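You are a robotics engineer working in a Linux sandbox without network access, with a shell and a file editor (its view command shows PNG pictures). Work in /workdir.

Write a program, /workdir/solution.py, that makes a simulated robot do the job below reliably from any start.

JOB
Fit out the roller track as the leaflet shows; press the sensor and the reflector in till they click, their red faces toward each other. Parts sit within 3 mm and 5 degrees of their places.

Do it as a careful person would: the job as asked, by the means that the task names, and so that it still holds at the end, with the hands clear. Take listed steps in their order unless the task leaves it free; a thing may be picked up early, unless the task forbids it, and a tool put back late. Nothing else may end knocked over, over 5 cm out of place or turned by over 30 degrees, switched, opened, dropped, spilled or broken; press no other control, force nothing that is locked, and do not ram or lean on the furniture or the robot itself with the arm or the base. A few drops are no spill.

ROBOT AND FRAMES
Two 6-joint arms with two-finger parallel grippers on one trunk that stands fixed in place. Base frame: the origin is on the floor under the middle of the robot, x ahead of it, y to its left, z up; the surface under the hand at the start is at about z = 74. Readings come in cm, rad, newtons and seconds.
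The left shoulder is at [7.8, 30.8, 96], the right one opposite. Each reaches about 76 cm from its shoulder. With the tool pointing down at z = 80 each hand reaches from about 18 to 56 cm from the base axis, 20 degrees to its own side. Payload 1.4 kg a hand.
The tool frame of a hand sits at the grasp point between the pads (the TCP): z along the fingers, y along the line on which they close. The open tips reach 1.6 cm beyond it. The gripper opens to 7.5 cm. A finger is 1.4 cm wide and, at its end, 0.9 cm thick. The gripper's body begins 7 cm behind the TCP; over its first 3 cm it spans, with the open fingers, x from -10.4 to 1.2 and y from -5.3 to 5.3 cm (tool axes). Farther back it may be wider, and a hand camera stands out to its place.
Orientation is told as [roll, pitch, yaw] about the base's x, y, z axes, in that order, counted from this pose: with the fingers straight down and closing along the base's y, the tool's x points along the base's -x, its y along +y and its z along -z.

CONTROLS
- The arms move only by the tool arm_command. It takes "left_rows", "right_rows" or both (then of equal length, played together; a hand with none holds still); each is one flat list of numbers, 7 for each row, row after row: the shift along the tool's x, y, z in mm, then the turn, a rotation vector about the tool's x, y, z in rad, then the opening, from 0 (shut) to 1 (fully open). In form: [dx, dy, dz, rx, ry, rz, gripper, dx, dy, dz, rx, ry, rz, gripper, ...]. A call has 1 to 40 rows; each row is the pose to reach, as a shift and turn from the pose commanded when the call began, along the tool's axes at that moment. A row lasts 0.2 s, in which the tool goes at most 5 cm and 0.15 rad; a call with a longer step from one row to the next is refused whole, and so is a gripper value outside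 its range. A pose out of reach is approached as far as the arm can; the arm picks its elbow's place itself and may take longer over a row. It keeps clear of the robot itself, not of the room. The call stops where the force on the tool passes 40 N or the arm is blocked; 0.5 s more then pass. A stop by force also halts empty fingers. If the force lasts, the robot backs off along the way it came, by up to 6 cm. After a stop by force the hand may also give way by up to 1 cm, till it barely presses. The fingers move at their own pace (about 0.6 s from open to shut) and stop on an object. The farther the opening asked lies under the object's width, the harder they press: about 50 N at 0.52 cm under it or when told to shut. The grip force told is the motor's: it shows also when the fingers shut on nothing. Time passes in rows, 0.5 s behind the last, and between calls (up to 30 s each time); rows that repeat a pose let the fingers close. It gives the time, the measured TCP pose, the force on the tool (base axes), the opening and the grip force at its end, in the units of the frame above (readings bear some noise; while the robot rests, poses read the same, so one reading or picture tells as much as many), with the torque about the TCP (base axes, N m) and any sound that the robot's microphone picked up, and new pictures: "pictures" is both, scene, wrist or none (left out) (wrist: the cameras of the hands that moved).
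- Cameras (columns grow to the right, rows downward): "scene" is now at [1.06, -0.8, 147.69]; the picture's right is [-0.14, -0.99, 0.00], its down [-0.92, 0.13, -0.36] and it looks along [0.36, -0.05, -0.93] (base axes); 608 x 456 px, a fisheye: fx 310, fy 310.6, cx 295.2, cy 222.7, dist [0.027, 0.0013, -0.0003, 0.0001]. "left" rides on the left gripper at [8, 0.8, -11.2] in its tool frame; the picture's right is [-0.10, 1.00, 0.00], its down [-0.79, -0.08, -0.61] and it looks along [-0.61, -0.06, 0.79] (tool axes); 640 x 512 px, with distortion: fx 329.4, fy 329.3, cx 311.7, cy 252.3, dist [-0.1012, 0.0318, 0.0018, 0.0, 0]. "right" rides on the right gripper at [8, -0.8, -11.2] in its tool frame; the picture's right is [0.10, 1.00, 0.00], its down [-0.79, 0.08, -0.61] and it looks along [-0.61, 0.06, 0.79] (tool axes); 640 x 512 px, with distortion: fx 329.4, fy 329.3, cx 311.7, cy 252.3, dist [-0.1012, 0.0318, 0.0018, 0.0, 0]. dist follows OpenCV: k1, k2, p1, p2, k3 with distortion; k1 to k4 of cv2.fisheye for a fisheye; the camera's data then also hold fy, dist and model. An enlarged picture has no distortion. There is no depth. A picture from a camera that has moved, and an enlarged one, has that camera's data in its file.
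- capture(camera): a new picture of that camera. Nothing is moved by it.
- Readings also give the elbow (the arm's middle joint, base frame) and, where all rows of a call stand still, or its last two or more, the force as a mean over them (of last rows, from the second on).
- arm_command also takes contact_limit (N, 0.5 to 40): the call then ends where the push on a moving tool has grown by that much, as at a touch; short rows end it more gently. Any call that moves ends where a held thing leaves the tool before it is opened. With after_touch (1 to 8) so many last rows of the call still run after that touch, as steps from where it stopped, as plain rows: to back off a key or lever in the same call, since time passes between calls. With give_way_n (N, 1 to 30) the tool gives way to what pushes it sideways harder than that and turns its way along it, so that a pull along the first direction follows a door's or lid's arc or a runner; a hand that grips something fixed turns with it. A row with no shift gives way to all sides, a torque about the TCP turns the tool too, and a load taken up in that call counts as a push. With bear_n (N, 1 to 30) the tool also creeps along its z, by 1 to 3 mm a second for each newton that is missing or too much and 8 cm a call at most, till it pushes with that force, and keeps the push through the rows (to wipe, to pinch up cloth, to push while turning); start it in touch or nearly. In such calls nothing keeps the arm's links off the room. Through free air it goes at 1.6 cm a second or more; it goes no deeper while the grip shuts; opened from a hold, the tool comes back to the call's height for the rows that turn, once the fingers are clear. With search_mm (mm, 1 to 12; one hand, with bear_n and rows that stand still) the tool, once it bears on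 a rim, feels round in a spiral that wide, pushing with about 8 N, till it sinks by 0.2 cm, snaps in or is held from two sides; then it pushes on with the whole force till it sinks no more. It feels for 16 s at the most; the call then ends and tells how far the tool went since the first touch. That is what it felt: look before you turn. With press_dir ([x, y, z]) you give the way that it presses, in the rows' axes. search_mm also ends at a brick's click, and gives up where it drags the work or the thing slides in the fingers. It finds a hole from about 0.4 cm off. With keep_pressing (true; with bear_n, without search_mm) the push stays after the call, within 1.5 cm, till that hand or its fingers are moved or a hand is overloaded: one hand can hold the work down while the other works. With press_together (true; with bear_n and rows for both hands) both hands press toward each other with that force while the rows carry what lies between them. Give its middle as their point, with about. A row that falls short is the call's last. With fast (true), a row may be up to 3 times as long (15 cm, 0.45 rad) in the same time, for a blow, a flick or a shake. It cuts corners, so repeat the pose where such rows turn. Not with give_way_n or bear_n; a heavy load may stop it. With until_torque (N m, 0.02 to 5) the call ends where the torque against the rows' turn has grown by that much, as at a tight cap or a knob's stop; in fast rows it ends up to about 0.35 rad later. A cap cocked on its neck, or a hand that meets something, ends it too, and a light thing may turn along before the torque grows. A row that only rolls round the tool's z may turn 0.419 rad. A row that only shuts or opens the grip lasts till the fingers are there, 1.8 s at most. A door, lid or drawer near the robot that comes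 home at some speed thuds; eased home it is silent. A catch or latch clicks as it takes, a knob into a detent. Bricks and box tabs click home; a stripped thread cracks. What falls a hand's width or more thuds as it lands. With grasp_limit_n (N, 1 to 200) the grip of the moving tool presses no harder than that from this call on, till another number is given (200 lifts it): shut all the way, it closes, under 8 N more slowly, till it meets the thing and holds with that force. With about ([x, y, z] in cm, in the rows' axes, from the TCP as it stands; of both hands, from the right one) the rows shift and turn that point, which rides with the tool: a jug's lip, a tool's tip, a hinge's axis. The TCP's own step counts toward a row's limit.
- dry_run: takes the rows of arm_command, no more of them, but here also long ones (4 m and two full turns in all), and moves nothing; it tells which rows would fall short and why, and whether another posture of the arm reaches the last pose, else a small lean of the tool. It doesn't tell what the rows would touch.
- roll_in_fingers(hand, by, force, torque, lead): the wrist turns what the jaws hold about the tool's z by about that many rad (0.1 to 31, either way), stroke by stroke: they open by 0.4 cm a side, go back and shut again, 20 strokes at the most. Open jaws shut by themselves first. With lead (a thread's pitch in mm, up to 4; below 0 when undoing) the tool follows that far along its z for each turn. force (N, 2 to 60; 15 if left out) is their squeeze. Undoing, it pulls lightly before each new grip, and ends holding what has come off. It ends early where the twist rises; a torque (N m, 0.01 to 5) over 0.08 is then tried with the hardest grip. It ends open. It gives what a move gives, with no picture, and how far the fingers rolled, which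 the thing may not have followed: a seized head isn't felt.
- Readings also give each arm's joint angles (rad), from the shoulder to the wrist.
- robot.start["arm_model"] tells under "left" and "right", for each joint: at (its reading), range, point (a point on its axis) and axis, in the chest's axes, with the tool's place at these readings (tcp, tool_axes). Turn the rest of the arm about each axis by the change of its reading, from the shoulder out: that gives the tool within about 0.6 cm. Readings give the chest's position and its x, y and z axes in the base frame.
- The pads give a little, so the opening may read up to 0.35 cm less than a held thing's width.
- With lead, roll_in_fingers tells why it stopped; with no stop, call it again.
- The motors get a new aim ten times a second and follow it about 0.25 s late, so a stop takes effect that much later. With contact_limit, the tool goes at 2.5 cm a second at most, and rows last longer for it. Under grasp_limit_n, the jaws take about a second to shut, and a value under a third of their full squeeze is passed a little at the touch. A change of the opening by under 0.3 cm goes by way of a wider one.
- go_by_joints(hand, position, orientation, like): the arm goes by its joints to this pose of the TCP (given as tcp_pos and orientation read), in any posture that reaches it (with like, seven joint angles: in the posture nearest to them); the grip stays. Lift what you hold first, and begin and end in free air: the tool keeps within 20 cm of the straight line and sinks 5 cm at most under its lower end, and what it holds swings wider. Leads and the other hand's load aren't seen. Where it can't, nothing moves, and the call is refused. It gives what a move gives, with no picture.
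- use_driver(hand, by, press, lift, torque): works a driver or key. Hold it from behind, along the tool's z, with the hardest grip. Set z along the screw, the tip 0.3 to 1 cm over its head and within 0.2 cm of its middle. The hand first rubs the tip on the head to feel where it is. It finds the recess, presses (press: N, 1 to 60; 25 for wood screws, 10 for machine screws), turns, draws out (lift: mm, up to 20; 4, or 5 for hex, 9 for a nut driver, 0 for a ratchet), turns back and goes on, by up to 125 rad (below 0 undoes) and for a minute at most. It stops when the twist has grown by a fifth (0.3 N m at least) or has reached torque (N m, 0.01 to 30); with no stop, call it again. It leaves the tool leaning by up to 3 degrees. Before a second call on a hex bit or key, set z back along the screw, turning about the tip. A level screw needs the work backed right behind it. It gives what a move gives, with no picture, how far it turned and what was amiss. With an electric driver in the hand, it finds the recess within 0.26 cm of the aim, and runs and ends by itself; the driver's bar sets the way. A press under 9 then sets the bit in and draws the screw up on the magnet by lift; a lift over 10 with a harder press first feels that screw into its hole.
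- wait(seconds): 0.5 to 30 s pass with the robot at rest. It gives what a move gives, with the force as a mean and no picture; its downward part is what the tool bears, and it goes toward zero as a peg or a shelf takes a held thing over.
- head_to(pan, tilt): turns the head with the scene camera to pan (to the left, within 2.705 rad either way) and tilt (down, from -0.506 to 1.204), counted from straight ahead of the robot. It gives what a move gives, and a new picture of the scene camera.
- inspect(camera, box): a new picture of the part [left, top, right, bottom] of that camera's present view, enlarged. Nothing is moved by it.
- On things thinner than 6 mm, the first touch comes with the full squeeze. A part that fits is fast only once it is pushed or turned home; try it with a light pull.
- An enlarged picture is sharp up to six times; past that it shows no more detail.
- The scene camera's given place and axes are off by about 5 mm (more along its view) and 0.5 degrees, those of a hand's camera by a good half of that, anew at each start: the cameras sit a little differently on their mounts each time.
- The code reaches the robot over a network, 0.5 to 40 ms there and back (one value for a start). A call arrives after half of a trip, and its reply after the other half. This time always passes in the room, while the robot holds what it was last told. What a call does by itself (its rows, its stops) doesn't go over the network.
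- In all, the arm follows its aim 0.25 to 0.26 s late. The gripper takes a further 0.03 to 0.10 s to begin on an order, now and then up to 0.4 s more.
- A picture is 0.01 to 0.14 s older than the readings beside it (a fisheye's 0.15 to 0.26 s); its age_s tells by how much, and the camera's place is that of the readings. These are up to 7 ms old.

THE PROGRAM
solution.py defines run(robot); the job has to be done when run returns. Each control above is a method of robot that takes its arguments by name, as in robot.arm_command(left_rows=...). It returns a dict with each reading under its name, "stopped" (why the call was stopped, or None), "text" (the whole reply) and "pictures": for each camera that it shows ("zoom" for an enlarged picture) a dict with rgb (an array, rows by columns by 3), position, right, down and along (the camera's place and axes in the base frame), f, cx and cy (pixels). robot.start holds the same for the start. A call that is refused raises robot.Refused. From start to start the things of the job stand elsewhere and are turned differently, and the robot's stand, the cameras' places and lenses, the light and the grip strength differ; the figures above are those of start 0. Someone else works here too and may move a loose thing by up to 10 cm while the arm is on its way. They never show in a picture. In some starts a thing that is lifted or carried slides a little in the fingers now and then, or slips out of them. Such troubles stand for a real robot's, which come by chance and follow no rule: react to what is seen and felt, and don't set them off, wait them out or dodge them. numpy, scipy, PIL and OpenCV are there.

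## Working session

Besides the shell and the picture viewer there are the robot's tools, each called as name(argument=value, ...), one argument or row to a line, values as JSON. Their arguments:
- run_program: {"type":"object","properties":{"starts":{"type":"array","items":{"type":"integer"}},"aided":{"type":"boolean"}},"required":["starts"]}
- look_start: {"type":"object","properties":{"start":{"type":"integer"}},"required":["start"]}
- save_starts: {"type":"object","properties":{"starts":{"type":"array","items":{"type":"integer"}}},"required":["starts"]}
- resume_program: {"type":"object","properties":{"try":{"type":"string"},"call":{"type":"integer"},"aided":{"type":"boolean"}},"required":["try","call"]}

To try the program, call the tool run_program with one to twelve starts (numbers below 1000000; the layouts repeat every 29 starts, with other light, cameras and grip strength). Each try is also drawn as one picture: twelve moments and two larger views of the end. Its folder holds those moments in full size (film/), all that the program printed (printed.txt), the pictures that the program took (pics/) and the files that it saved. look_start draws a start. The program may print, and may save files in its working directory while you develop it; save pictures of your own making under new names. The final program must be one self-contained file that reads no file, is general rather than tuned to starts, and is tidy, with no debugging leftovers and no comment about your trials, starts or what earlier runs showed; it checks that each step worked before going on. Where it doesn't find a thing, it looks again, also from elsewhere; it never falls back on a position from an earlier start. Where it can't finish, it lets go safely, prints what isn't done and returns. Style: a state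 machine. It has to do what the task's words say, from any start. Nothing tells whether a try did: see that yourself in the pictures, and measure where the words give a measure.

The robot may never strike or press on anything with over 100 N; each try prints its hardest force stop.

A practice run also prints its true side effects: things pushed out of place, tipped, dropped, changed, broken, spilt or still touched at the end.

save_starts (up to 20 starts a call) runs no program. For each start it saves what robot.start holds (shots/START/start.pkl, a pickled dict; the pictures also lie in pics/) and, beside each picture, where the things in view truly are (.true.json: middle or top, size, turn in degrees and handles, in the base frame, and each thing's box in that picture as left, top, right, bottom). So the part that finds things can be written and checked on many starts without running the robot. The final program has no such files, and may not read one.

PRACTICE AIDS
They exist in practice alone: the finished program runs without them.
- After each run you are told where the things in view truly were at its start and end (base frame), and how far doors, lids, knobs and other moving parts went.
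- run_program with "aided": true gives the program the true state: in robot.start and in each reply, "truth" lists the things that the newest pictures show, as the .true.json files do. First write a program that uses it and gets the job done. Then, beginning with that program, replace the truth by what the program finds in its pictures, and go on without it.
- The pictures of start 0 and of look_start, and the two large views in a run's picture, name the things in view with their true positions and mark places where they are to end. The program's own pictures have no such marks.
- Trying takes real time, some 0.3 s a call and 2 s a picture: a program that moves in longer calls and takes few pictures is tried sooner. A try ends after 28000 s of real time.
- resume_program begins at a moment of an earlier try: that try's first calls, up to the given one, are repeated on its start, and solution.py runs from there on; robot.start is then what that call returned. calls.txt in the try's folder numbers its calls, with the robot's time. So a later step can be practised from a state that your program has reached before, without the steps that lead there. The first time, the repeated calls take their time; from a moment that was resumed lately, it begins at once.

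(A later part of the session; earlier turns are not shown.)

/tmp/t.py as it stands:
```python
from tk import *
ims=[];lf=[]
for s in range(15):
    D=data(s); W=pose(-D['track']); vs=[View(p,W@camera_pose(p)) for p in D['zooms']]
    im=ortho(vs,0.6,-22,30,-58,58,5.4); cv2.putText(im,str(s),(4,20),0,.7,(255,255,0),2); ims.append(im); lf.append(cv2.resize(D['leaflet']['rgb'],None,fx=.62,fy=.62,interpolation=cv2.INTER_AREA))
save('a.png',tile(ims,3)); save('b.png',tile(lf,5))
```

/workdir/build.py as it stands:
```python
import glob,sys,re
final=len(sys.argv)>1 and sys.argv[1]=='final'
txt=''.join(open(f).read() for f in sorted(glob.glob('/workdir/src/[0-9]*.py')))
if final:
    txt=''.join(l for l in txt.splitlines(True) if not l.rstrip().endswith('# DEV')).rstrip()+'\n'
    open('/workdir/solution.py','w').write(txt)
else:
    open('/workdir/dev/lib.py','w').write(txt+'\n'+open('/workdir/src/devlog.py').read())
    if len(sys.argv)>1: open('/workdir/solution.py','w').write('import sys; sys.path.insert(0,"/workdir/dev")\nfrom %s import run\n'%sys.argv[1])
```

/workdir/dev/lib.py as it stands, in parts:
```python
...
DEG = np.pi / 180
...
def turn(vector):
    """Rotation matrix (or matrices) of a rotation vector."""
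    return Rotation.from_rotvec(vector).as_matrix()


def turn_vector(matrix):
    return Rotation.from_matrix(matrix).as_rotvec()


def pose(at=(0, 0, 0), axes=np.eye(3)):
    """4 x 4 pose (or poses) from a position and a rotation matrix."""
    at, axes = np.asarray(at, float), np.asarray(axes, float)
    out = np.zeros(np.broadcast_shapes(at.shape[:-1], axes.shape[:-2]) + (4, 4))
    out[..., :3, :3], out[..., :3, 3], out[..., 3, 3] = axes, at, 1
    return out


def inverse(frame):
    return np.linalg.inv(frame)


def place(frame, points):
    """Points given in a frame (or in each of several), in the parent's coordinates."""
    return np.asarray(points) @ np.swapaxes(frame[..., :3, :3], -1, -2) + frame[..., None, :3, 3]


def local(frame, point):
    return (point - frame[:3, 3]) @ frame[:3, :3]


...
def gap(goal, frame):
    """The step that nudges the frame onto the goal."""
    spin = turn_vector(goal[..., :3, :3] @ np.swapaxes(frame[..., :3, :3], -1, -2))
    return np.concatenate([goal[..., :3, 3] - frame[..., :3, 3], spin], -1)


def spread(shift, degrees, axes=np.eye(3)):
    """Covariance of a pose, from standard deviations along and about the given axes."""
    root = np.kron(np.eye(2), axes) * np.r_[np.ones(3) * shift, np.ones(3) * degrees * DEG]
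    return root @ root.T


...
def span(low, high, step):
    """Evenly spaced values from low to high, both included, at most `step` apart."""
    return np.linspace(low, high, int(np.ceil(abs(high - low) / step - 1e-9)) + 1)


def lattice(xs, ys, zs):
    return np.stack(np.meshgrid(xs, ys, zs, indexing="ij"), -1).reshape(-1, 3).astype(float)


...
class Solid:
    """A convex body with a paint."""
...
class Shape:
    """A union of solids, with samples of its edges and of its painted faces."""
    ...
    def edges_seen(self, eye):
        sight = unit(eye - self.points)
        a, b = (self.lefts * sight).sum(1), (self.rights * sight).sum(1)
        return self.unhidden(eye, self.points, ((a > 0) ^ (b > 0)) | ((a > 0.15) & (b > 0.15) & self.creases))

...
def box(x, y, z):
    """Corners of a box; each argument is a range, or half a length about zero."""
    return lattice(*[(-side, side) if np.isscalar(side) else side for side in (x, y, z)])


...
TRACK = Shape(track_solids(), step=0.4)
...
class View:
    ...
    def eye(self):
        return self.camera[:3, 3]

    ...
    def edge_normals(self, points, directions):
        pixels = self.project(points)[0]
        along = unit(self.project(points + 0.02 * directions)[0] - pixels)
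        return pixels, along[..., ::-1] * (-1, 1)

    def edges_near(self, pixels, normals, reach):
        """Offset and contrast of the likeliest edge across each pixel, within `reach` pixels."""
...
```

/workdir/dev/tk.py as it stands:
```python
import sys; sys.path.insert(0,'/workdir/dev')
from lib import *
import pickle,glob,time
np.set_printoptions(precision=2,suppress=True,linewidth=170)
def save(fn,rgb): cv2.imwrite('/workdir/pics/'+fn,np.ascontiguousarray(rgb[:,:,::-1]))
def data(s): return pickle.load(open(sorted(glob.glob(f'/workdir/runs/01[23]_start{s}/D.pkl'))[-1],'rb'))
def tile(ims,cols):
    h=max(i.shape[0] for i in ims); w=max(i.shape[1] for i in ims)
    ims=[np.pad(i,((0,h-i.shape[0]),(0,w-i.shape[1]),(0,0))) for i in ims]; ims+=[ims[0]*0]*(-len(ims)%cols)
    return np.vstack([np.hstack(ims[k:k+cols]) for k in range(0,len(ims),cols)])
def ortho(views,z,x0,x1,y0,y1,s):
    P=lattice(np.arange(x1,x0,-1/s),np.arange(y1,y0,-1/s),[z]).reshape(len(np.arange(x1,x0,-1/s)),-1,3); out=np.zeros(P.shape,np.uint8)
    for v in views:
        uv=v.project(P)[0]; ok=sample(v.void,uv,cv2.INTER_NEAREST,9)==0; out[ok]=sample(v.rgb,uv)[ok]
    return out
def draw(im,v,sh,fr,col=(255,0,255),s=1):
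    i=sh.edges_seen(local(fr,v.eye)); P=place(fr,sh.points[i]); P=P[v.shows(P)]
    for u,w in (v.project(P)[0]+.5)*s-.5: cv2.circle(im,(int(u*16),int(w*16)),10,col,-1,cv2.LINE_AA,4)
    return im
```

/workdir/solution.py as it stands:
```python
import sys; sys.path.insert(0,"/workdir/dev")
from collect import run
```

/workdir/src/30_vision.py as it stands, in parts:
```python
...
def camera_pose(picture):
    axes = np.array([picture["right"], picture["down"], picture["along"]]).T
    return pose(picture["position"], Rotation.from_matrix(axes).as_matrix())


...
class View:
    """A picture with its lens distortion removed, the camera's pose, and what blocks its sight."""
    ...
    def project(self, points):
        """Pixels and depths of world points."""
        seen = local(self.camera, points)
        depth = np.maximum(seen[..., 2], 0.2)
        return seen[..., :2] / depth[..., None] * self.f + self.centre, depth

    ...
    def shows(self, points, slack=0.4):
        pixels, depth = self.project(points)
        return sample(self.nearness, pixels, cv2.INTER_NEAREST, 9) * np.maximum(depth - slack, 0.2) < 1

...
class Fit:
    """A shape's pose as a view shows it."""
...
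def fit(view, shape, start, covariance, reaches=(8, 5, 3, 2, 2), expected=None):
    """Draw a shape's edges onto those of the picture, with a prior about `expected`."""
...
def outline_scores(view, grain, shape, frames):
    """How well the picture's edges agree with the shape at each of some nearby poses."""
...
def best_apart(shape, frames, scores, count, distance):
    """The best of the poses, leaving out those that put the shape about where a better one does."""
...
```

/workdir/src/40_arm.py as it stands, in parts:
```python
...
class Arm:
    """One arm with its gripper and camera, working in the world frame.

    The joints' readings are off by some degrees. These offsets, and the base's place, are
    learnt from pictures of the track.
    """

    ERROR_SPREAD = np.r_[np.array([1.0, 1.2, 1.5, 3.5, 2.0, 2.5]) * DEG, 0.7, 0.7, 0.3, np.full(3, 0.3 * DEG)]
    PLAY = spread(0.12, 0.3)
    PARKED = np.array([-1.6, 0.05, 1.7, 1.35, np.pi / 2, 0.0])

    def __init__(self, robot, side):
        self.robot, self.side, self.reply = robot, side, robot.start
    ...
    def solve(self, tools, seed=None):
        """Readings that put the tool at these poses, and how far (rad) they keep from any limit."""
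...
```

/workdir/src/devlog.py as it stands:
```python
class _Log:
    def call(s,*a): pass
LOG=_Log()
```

View /workdir/pics/a.png

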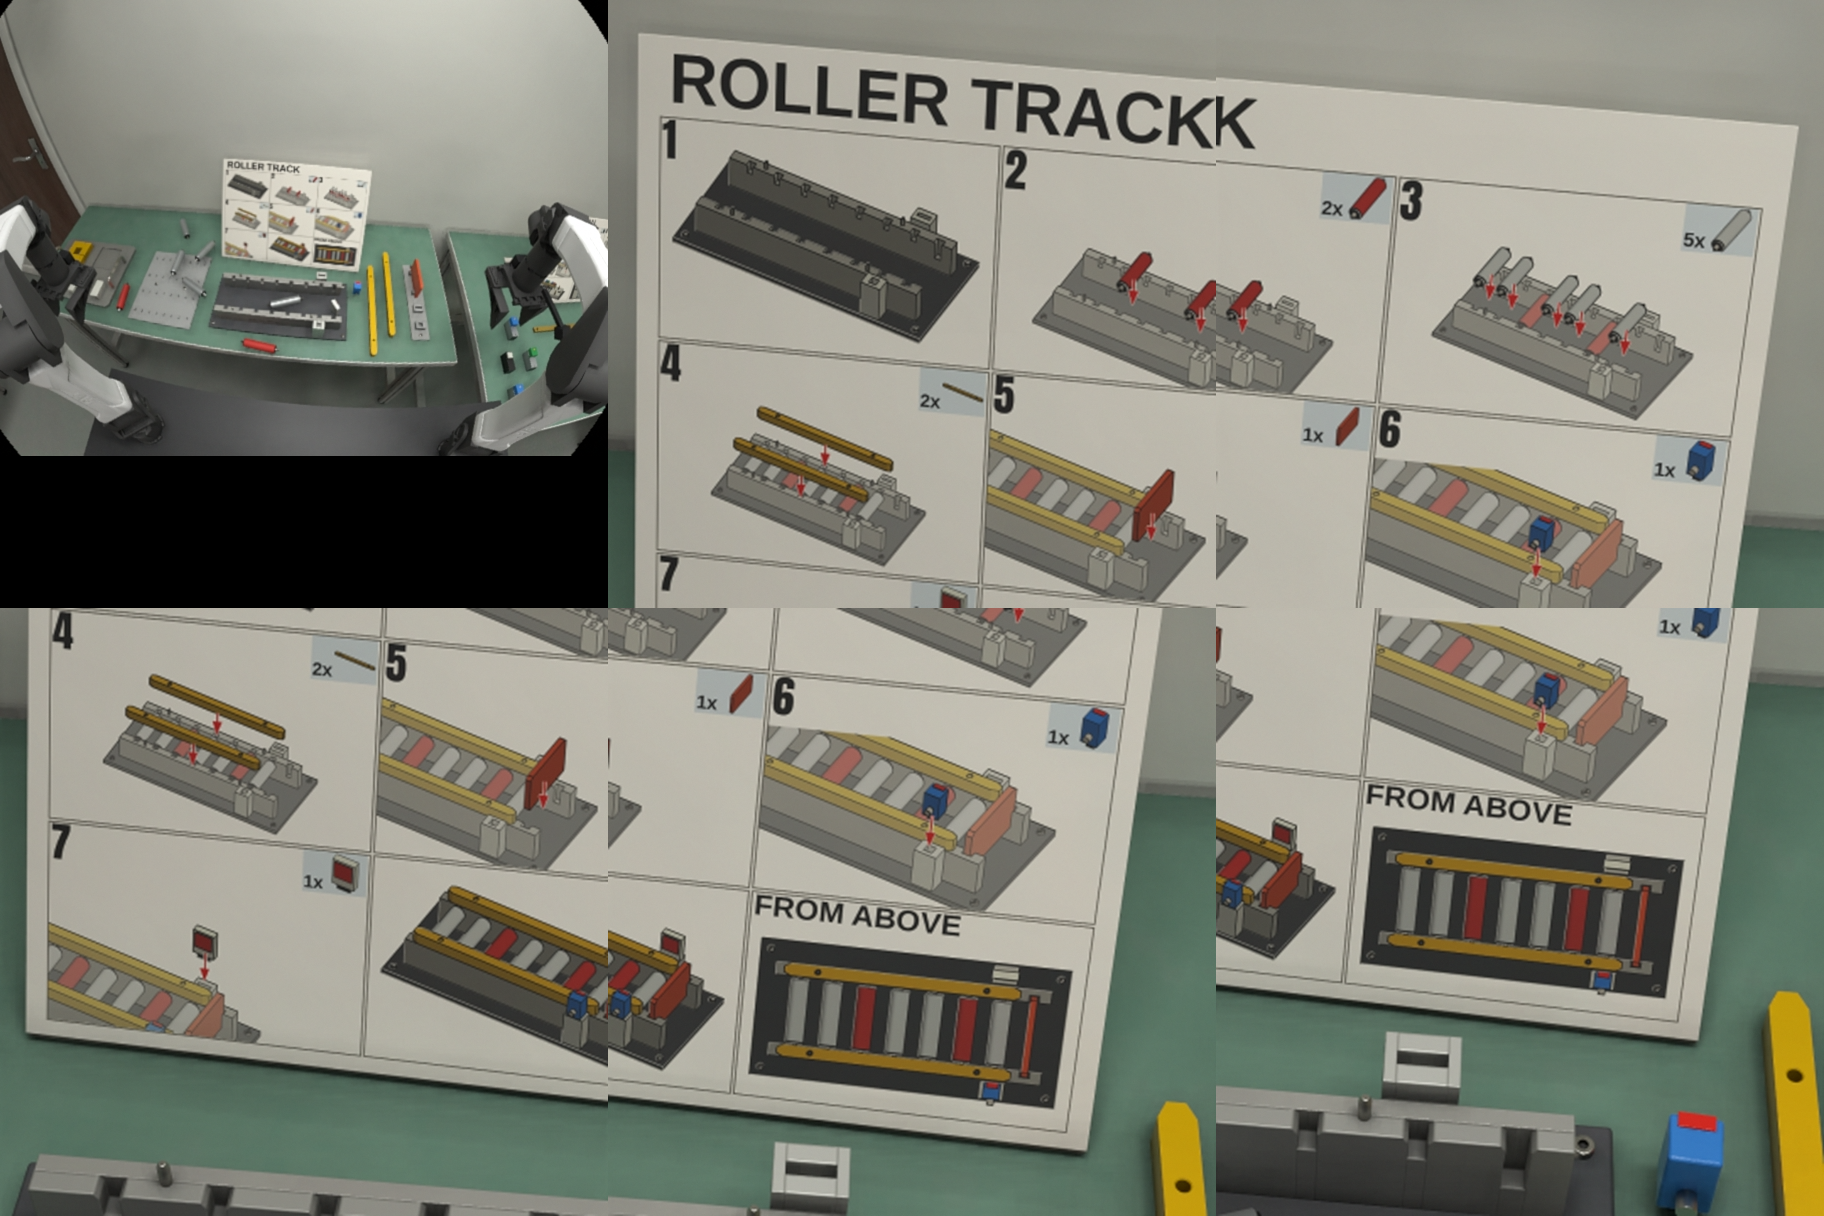

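View /workdir/pics/b.png

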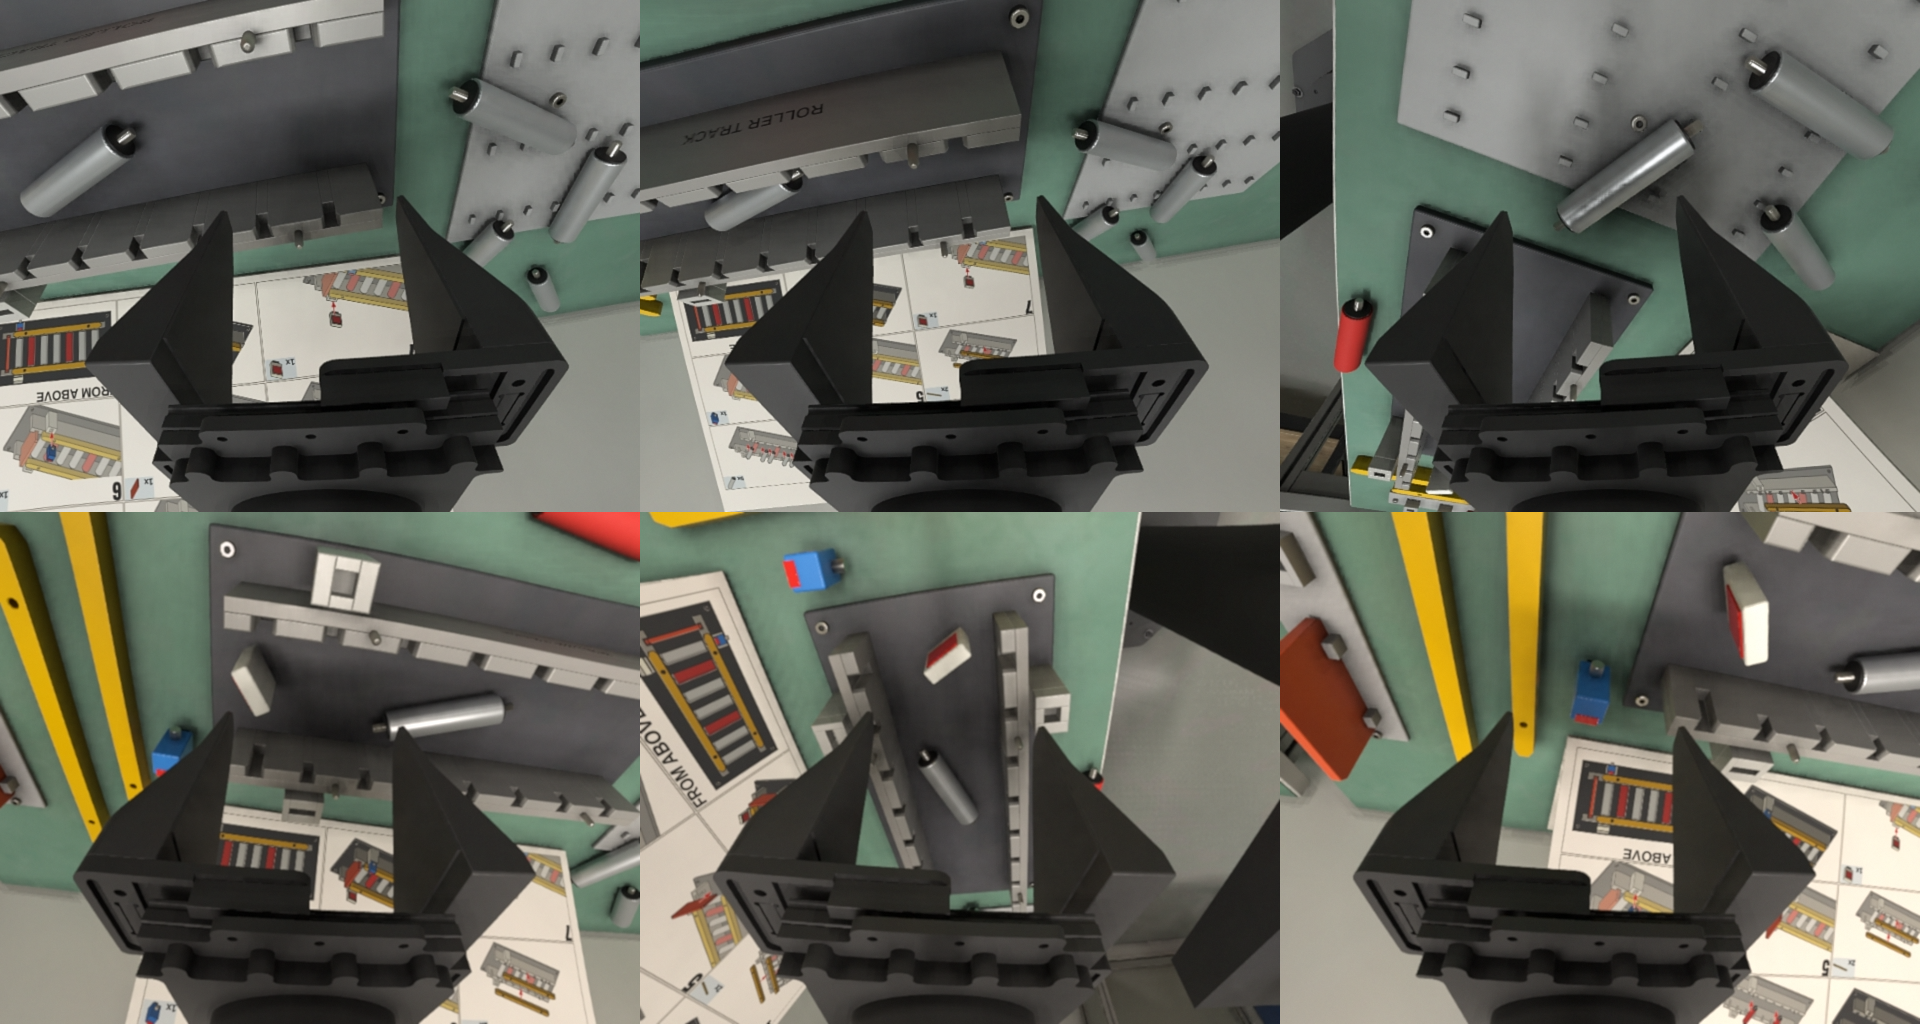

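```bash
cd /workdir; cp /tmp/t.py dev/t.py; python dev/t.py && echo ok
```

```text
ok
```

View /workdir/pics/a.png

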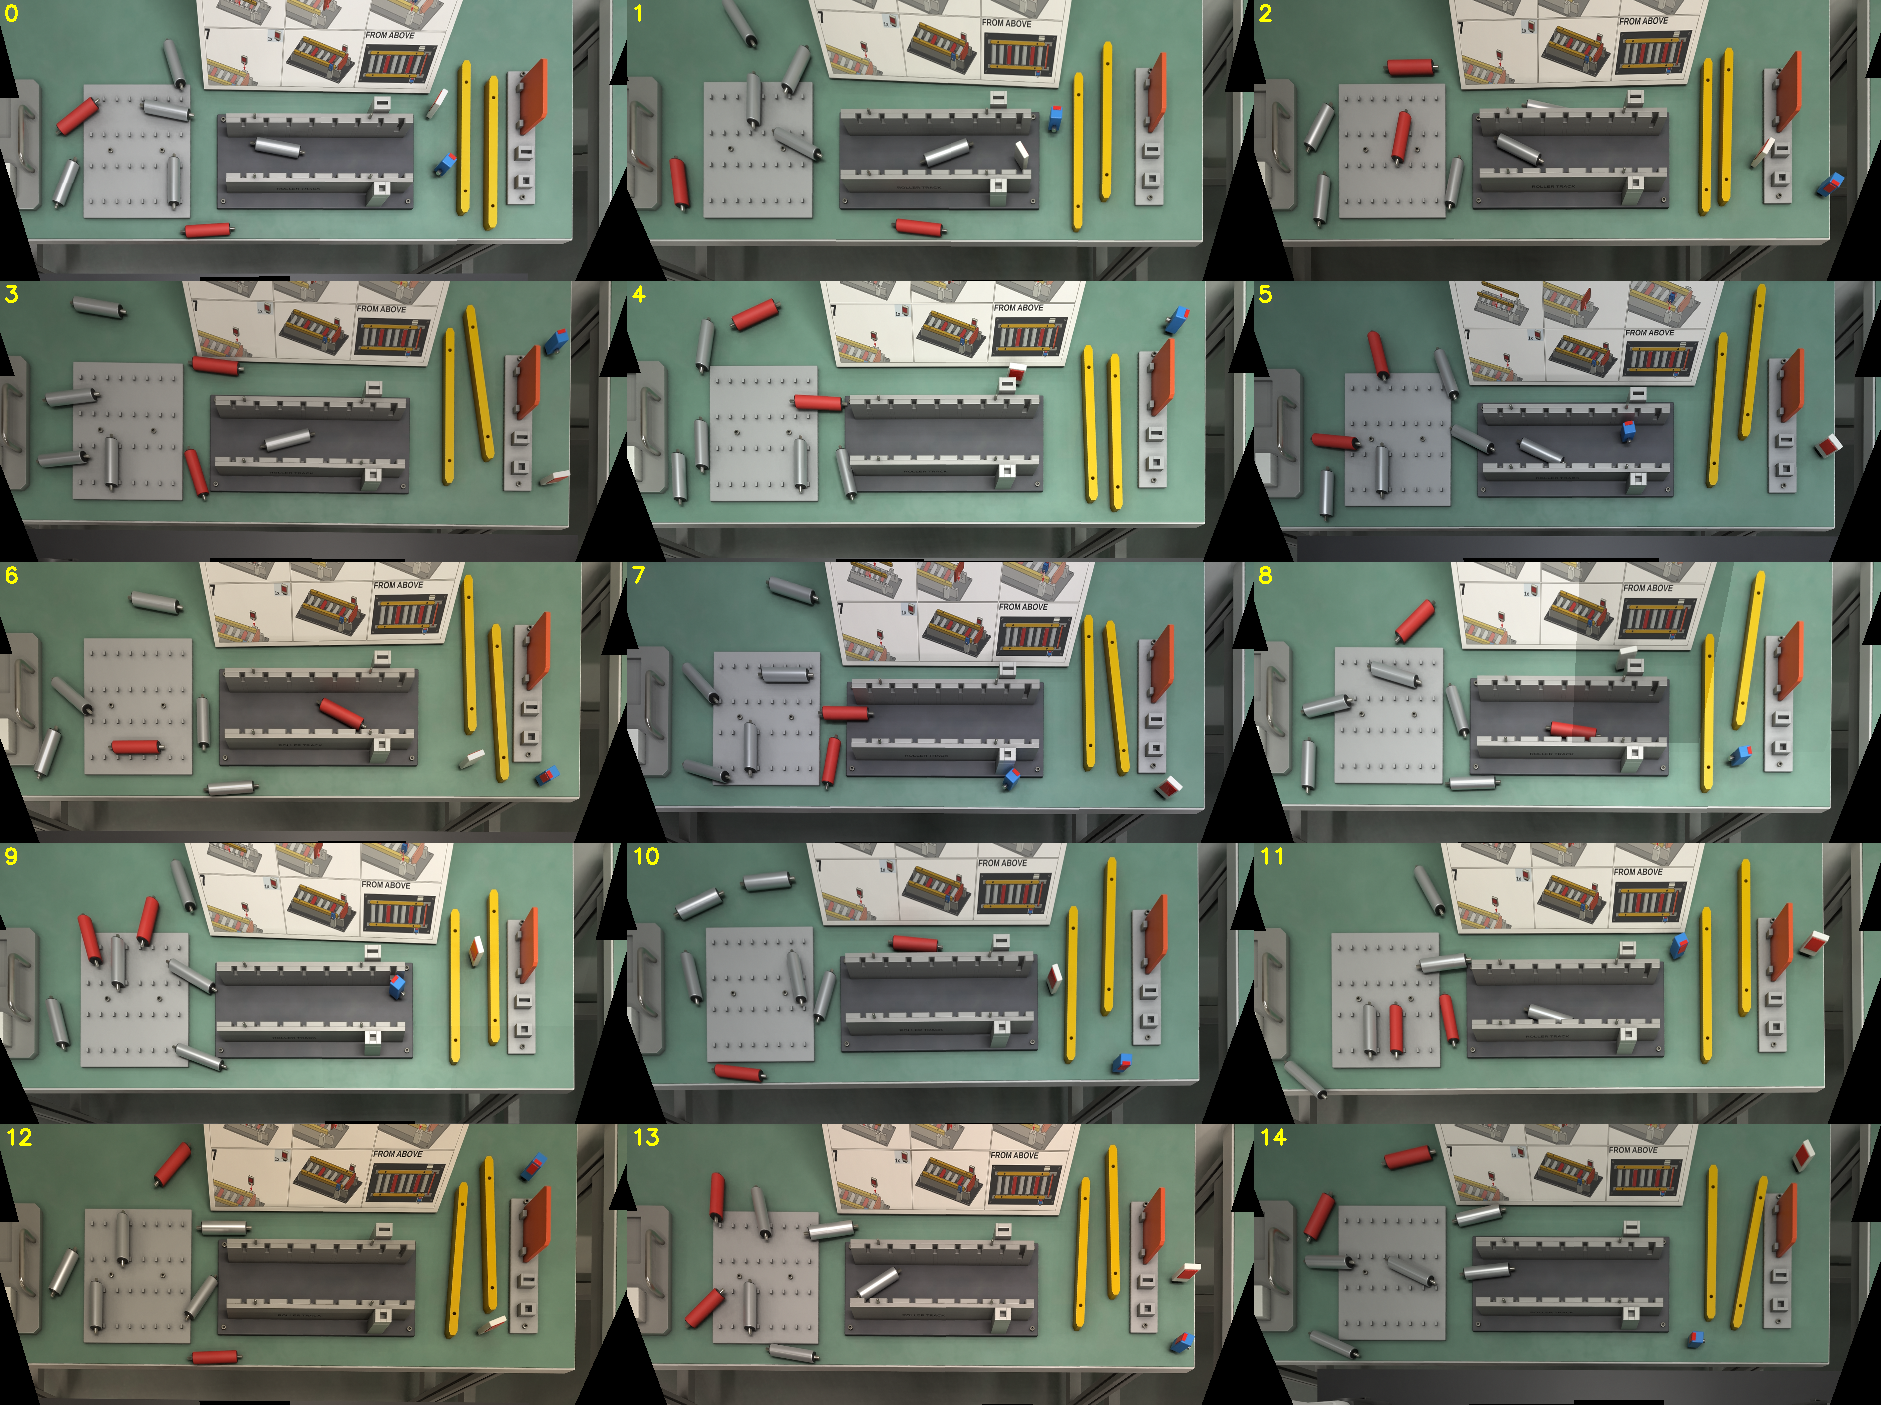

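View /workdir/pics/b.png

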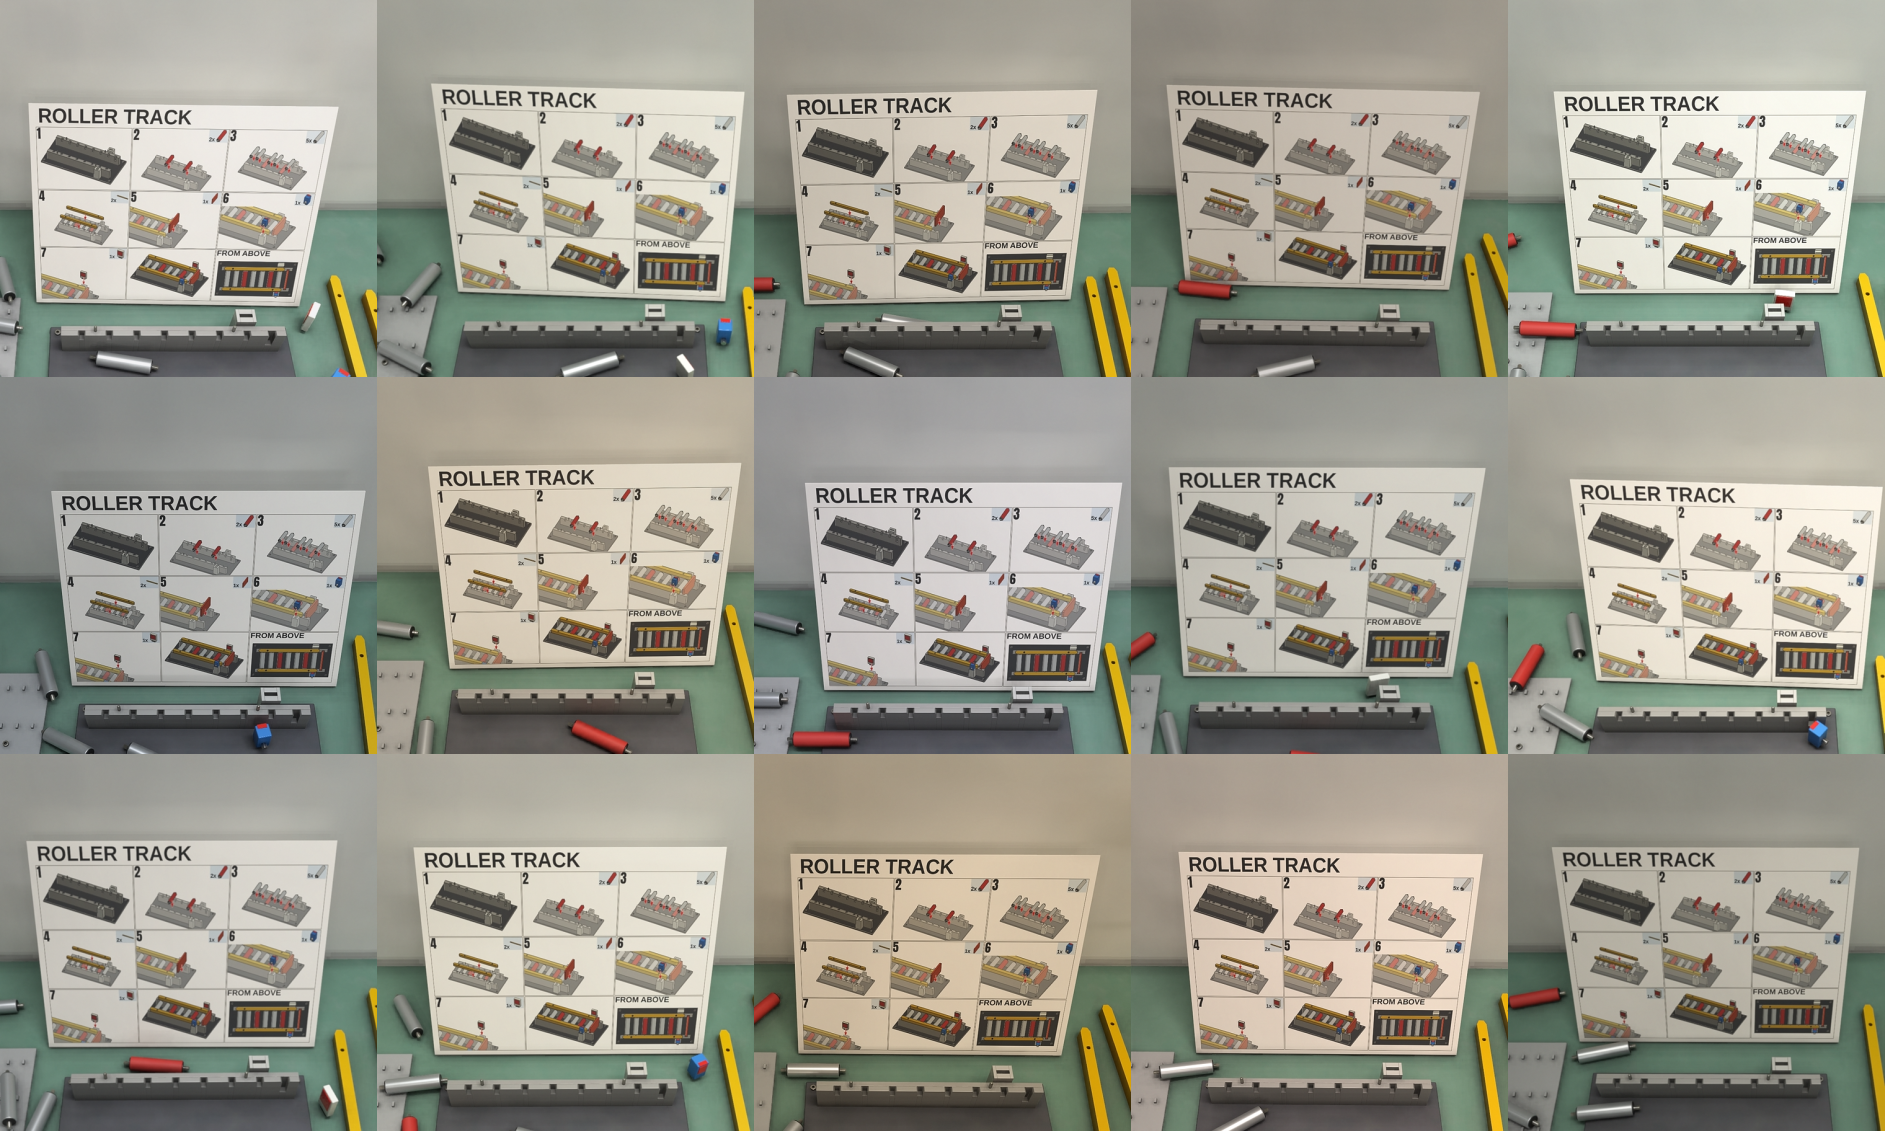

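```bash
cd /workdir
cat >> src/30_vision.py <<'E'
def search(view, shape, spots, attitudes, count, cell=8.0, step=0.3):
    """The poses, out of all pairs of a spot and an attitude, at which the outline agrees best."""
    spots = spots[view.shows(spots, slack=np.inf)]
    if not len(spots):
        return []
    grain = view.grain(np.clip(0.55 * step * view.f / np.median(view.project(spots)[1]), 1.0, 4.0))
    cells = np.unique(np.floor(spots[:, :2] / cell), axis=0, return_inverse=True)[1].ravel()
    frames, scores = [], []
    for group, attitude in itertools.product(range(cells.max() + 1), attitudes):
        tried = pose(spots[cells == group], attitude)
        score = outline_scores(view, grain, shape, tried)
        best = np.argsort(-score)[:12]
        frames.append(tried[best])
        scores.append(score[best])
    return best_apart(shape, np.vstack(frames), np.concatenate(scores), count, 1.2)


E
python build.py; cat > dev/t.py <<'E'
from tk import *
ims={0.6:[],2.5:[]};H={}
for s in range(15):
    D=data(s); p=D['head']['pictures']['scene']; v=View(p,camera_pose(p)); t=time.time()
    c=search(v,TRACK,lattice(span(25,62,.6),span(-28,28,.6),[74]),turn(np.outer(span(-12,12,3)*DEG,Z)),3,cell=25,step=.6)
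    P=spread([1,1,.8],[.5,.5,2]); f=max((fit(v,TRACK,k,P,(4,3,2,2)) for k in c),key=lambda f:f.merit); t=time.time()-t
    es=[f.edges]
    for it in range(2):
      P=spread([1,1,.8],[.5,.5,1]); F=Fit(f.pose,P)
      for k in(1,2):
        v=View(D['zooms'][k],camera_pose(p)); F=fit(v,TRACK,F.pose,F.covariance,(8,6,4,3,2,2) if k==1 else (5,3,2,2)); es.append(F.edges)
      f=F
    print(s,'%.1f'%t,F.pose[:3,3]-D['track'],turn_vector(F.pose[:3,:3])/DEG,np.array(es))
    H[s]=inverse(F.pose)@camera_pose(p); vs=[View(z,H[s]) for z in D['zooms']]
    for z in ims: ims[z].append(ortho(vs,z,-18,22,-52,58,17))
pickle.dump(H,open('/workdir/dev/heads.pkl','wb'))
o=[]
for z in ims:
    im=np.median(ims[z],0).astype(np.uint8)
    for y in range(-50,58,5): cv2.line(im,(int((58-y)*17),0),(int((58-y)*17),10),(255,255,0)); cv2.putText(im,str(y),(int((58-y)*17)-8,24),0,.45,(255,255,0))
    for x in range(-15,22,5): cv2.line(im,(0,int((22-x)*17)),(10,int((22-x)*17)),(255,255,0)); cv2.putText(im,str(x),(12,int((22-x)*17)+4),0,.45,(255,255,0))
    o.append(im)
save('a.png',o[0]); np.save('/tmp/med.npy',o[0])
E
python dev/t.py
```

```text
0 4.6 [ 0.41 -0.35 -0.45] [ 0.02 -0.2  -0.01] [0.65 0.75 0.73 0.75 0.73]
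1 4.9 [-0.15  0.15  0.8 ] [-0.04  0.06 -0.09] [0.62 0.74 0.65 0.74 0.65]
2 5.4 [ 0.59 -0.61 -0.36] [-0.19 -0.19  0.11] [0.7  0.77 0.76 0.77 0.76]
3 4.5 [-0.46  0.68  0.65] [ 0.82 -0.32 -0.44] [0.67 0.74 0.76 0.74 0.76]
4 5.5 [-0.19 -0.6   0.3 ] [-0.13 -0.32  0.05] [0.71 0.79 0.69 0.79 0.7 ]
5 5.5 [-0.92 -1.47 -0.52] [-0.45 -0.07 -0.11] [0.72 0.78 0.75 0.78 0.75]
6 4.0 [ 1.12 -0.9   0.39] [-0.07 -0.79 -0.1 ] [0.67 0.79 0.77 0.79 0.76]
7 4.3 [-0.78 -0.79 -0.25] [-0.32  0.49 -0.41] [0.69 0.75 0.74 0.75 0.74]
8 4.6 [-0.76 -0.3   0.54] [-0.02 -0.31 -0.36] [0.7  0.75 0.74 0.75 0.74]
9 4.2 [-0.89 -0.09 -0.03] [0.11 0.24 0.01] [0.68 0.77 0.72 0.77 0.73]
10 4.3 [ 0.53  0.27 -0.14] [-0.11 -0.26  0.5 ] [0.64 0.72 0.72 0.72 0.72]
11 5.2 [-0.69  0.42 -0.11] [0.24 0.11 0.46] [0.67 0.74 0.73 0.74 0.73]
12 5.6 [-0.16 -0.57 -0.24] [-0.3  -0.13 -0.6 ] [0.65 0.76 0.72 0.76 0.72]
13 3.7 [ 0.48 -0.2  -1.7 ] [ 0.21 -0.05 -0.23] [0.68 0.77 0.73 0.77 0.73]
14 4.9 [ 0.57 -0.58 -0.31] [-0.02 -0.47 -0.21] [0.67 0.73 0.73 0.74 0.73]
```

View /workdir/pics/a.png

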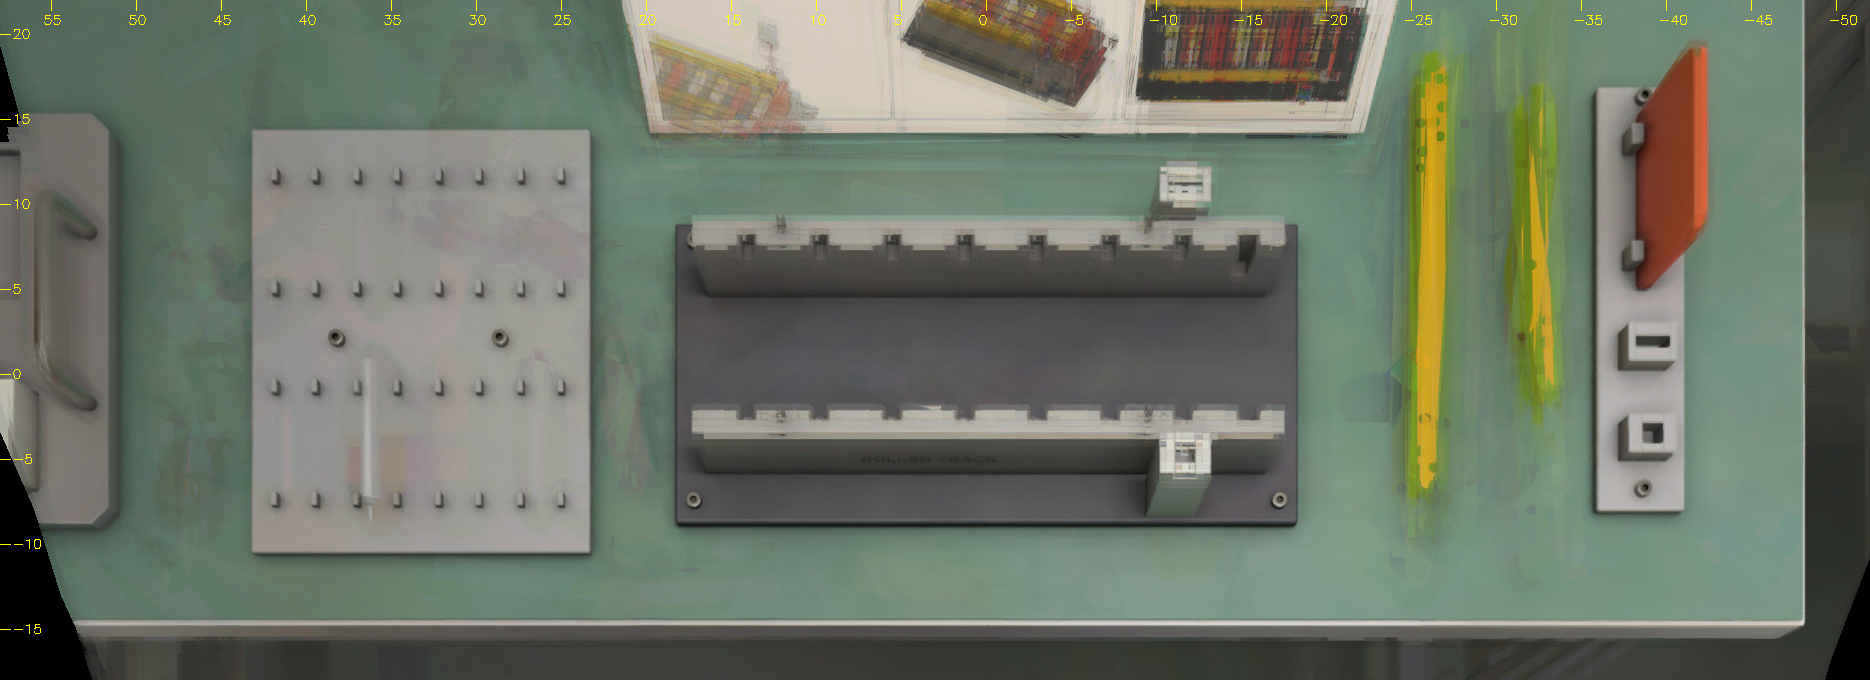

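```bash
cd /workdir; cat > dev/ba3.py <<'E'
# parametric shape fit with the new library: builder(params)->list of corner arrays
from tk import *
def coupled(V0,P):
    # express each point as an affine mix of its solid's edge end points
    out=[];off=0;E=[]
    for V in V0:
        H=ConvexHull(V); pl=H.equations[:,:3]
        for f,t in enumerate(H.simplices):
            for c,o in enumerate(H.neighbors[f]):
                if o>f and pl[f]@pl[o]<.9999: E.append(np.delete(t,c)+off)
        off+=len(V)
    E=np.array(E);A=np.vstack(V0);a,b=A[E[:,0]],A[E[:,1]];d=b-a
    res=[]
    for p in P:
        t=np.clip(((p-a)*d).sum(1)/(d*d).sum(1),0,1); k=np.linalg.norm(a+t[:,None]*d-p,axis=1).argmin(); res.append((E[k,0],E[k,1],t[k]))
    r=np.array(res); return r[:,0].astype(int),r[:,1].astype(int),r[:,2:]
def bundle(build,par,free,items,reaches=(5,4,3,2,2),step=.3,sd=.5,**kw):
    """items: list of [view,frame,cov or None]"""
    p0=dict(par);par=dict(par)
    for R in reaches:
        V=[np.asarray(v,float) for v in build(par)]; sh=Shape([Solid(v) for v in V],step,**kw); ia,ib,t=coupled(V,sh.points); A=np.vstack(V); dP=[]
        for k in free:
            q=dict(par);q[k]+=1e-3; B=(np.vstack(build(q))-A)/1e-3; dP.append(B[ia]*(1-t)+B[ib]*t)
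        dP=np.array(dP); n=len(free); Hs=np.eye(n)/sd**2; g=np.array([p0[k]-par[k] for k in free])/sd**2; ms=[]
        for it in items:
            v,fr,cov=it[:3]
            if cov is not None:
                if len(it)==3: it.append(fr)
                fr=it[1]=fit(v,sh,fr,cov,(R,R),it[3]).pose
            i=sh.edges_seen(local(fr,v.eye)); i=i[v.shows(place(fr,sh.points[i]))]
            if len(i)<8: continue
            P=place(fr,sh.points[i]); uv,nn=v.edge_normals(P,sh.directions[i]@fr[:3,:3].T); m,c=v.edges_near(uv,nn,R); dep=v.project(P)[1]
            w=sh.weights[i]*c*c/(c*c+25)/(1+(m/(.25*R))**2); pull=np.c_[nn*v.f,-((uv-v.centre)*nn).sum(1)]@v.camera[:3,:3].T/dep[:,None]
            J=np.einsum('kij,ij->ik',dP[:,i],pull@fr[:3,:3]); Hs+=J.T@(w[:,None]*J); g+=J.T@(w*m); ms.append(np.abs(m[c>3]))
            if cov is not None:
                K=np.c_[pull,np.cross(P-fr[:3,3],pull)]; Pi=np.linalg.inv(cov); Hk=np.linalg.inv(K.T@(w[:,None]*K)+Pi); C=J.T@(w[:,None]*K)
                Hs-=C@Hk@C.T; g-=C@Hk@(K.T@(w*m)+Pi@gap(it[3],fr))
        d=np.linalg.solve(Hs,g)
        for k,x in zip(free,d): par[k]+=x
    print('med',np.median(np.concatenate(ms)).round(3),' '.join('%s=%.3f(%.3f)'%(k,par[k],s) for k,s in zip(free,np.sqrt(np.diag(np.linalg.inv(Hs))))))
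    return par,sh
E
cat > dev/t.py <<'E'
from ba3 import *
H=pickle.load(open('/workdir/dev/heads.pkl','rb')); items=[]
for s in range(15):
    D=data(s)
    for k in(0,3,4,7): items.append([View(D['zooms'][k],H[s]),np.eye(4),None])
P=dict(tx0=-10.4,tx1=14.35,ty0=23.2,ty1=43.2,tz=.6,px=1.9,pa=3.0,pb=9.4,py=33.2,pd=2.4,pw=.15,pl=.3,pz=1.1,hx0=-8.,hx1=16.8,hy0=-41.,hy1=-35.9,hz=.6,hy=-38.5,
 ax=-4.3,aw=1.1,av=1.3,az=1.9,bx=1.0,bw=1.1,bv=1.3,fx=9.8,fd=3.4,fw=.6,fi=.45,fo=1.1,fz=2.,sx=9.8,sy=-38.5,sz=3.6,qx0=-8.8,qx1=15.2,qy=51.,qz=1.5,ex=-15.,ey=-48.5)
def build(q):
    g=type('o',(),q); V=[box((g.tx0,g.tx1),(g.ty0,g.ty1),(0,g.tz))]
    V+=[box(g.pl,g.pw,(g.tz,g.pz))+(g.px+x,g.py+g.pd*(k-3.5),0) for x in(-g.pb,-g.pa,g.pa,g.pb) for k in range(8)]
    V+=[box((g.hx0,g.hx1),(g.hy0,g.hy1),(0,g.hz)),box(g.aw,g.av,(g.hz,g.az))+(g.ax,g.hy,0),box(g.bw,g.bv,(g.hz,g.az))+(g.bx,g.hy,0)]
    V+=[box(g.fw,(s*g.fi,s*g.fo),(g.hz,g.fz))+(g.fx+x,g.hy,0) for s in(-1,1) for x in(-g.fd,g.fd)]
    V+=[np.vstack([box(5.1,.4,2.7),box(4.8,.4,3)])+(g.sx,g.sy,g.sz)]
    V+=[np.vstack([box((g.qx0,g.qx1),(g.qy+1.2,70),(0,g.qz)),box((g.qx0+1.2,g.qx1-1.2),(g.qy,70),(0,g.qz))]),box((g.ex,60),(g.ey,90),(-3,0))]
    return V
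P,sh=bundle(build,P,list(P),items,(6,5,4,3,3,2,2),step=.4)
ims=[draw(cv2.resize(v.rgb,None,fx=1.5,fy=1.5),v,sh,np.eye(4),s=1.5) for v,_,_ in (items[12],items[13])]
save('a.png',tile(ims,2)[100:800])
E
python dev/t.py
```

```text
med 0.5 tx0=-10.324(0.003) tx1=14.712(0.006) ty0=23.453(0.002) ty1=43.443(0.004) tz=0.161(0.007) px=2.244(0.005) pa=2.921(0.002) pb=9.555(0.003) py=33.491(0.003) pd=2.412(0.001) pw=0.167(0.001) pl=0.362(0.002) pz=0.588(0.008) hx0=-8.003(0.004) hx1=16.950(0.010) hy0=-41.095(0.004) hy1=-35.925(0.002) hz=0.508(0.005) hy=-38.580(0.005) ax=-4.026(0.007) aw=1.044(0.007) av=1.387(0.004) az=1.681(0.009) bx=1.338(0.005) bw=1.090(0.004) bv=1.394(0.004) fx=10.083(0.008) fd=3.412(0.004) fw=0.584(0.005) fi=0.470(0.009) fo=1.153(0.007) fz=1.614(0.013) sx=10.030(0.016) sy=-38.570(0.014) sz=3.483(0.024) qx0=-9.006(0.005) qx1=15.064(0.012) qy=51.205(0.005) qz=1.232(0.008) ex=-15.121(0.003) ey=-48.534(0.002)
```

```bash
cd /workdir; sed -i 's/^P,sh=bundle(build,P,list(P),items/P,sh=bundle(build,P,[k for k in P if k not in("tz","hz","sz")],items/' dev/t.py; python dev/t.py; cat > dev/t2.py <<'E'
from tk import *
H=pickle.load(open('/workdir/dev/heads.pkl','rb'))
# leaflet corners by eye: white region
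for s in (0,3,4,5,9,12):
    D=data(s); v=View(D['leaflet'],H[s]); g=cv2.cvtColor(v.rgb,cv2.COLOR_RGB2GRAY)
    print(s,[ (t['centre']-D['track'],t['size'],t['yaw'],t.get('foot_top_z')) for t in D['start']['truth']+D['head']['truth'] if t['name']=='leaflet'][:1],[ (t['centre']-D['track'],t['size'],t['yaw']) for t in D['head']['truth'] if t['name']=='pallet box'][:1])
E
python dev/t2.py
```

```text
med 0.428 tx0=-10.492(0.002) tx1=14.393(0.003) ty0=23.313(0.002) ty1=43.196(0.002) px=2.019(0.003) pa=2.902(0.002) pb=9.504(0.003) py=33.319(0.002) pd=2.398(0.000) pw=0.173(0.001) pl=0.372(0.002) pz=1.007(0.005) hx0=-8.022(0.005) hx1=16.881(0.009) hy0=-41.041(0.003) hy1=-35.895(0.002) hy=-38.531(0.004) ax=-4.084(0.008) aw=1.024(0.007) av=1.387(0.004) az=1.765(0.008) bx=1.291(0.005) bw=1.089(0.004) bv=1.393(0.004) fx=10.026(0.007) fd=3.408(0.004) fw=0.585(0.005) fi=0.468(0.009) fo=1.153(0.007) fz=1.701(0.012) sx=9.977(0.005) sy=-38.520(0.002) qx0=-9.006(0.005) qx1=15.064(0.012) qy=51.205(0.005) qz=1.232(0.008) ex=-15.121(0.003) ey=-48.534(0.002)
0 [] [(array([-4.4, 67.2,  1.8]), [2.8, 5.6, 2.2], -90.0)]
3 [(array([24.3, -0.6, 13.3]), [42.0, 19.3, 26.5], -91.0, [74.0, 100.5])] [(array([-4.4, 56.8,  1.8]), [2.8, 5.6, 2.2], -90.0)]
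4 [(array([23.7, -1.3, 13.3]), [42.0, 19.3, 26.5], -90.0, [74.0, 100.5])] [(array([-4.4, 56.8,  1.8]), [2.8, 5.6, 2.2], -90.0)]
5 [(array([21.5, -1.4, 13.3]), [42.0, 19.3, 26.5], -90.0, [74.0, 100.5])] [(array([-4.4, 56.8,  1.8]), [2.8, 5.6, 2.2], -90.0)]
9 [(array([22.6, -2.2, 13.3]), [42.0, 19.3, 26.5], -92.0, [74.0, 100.5])] []
12 [] [(array([-4.4, 67.2,  1.8]), [2.8, 5.6, 2.2], -90.0)]
```

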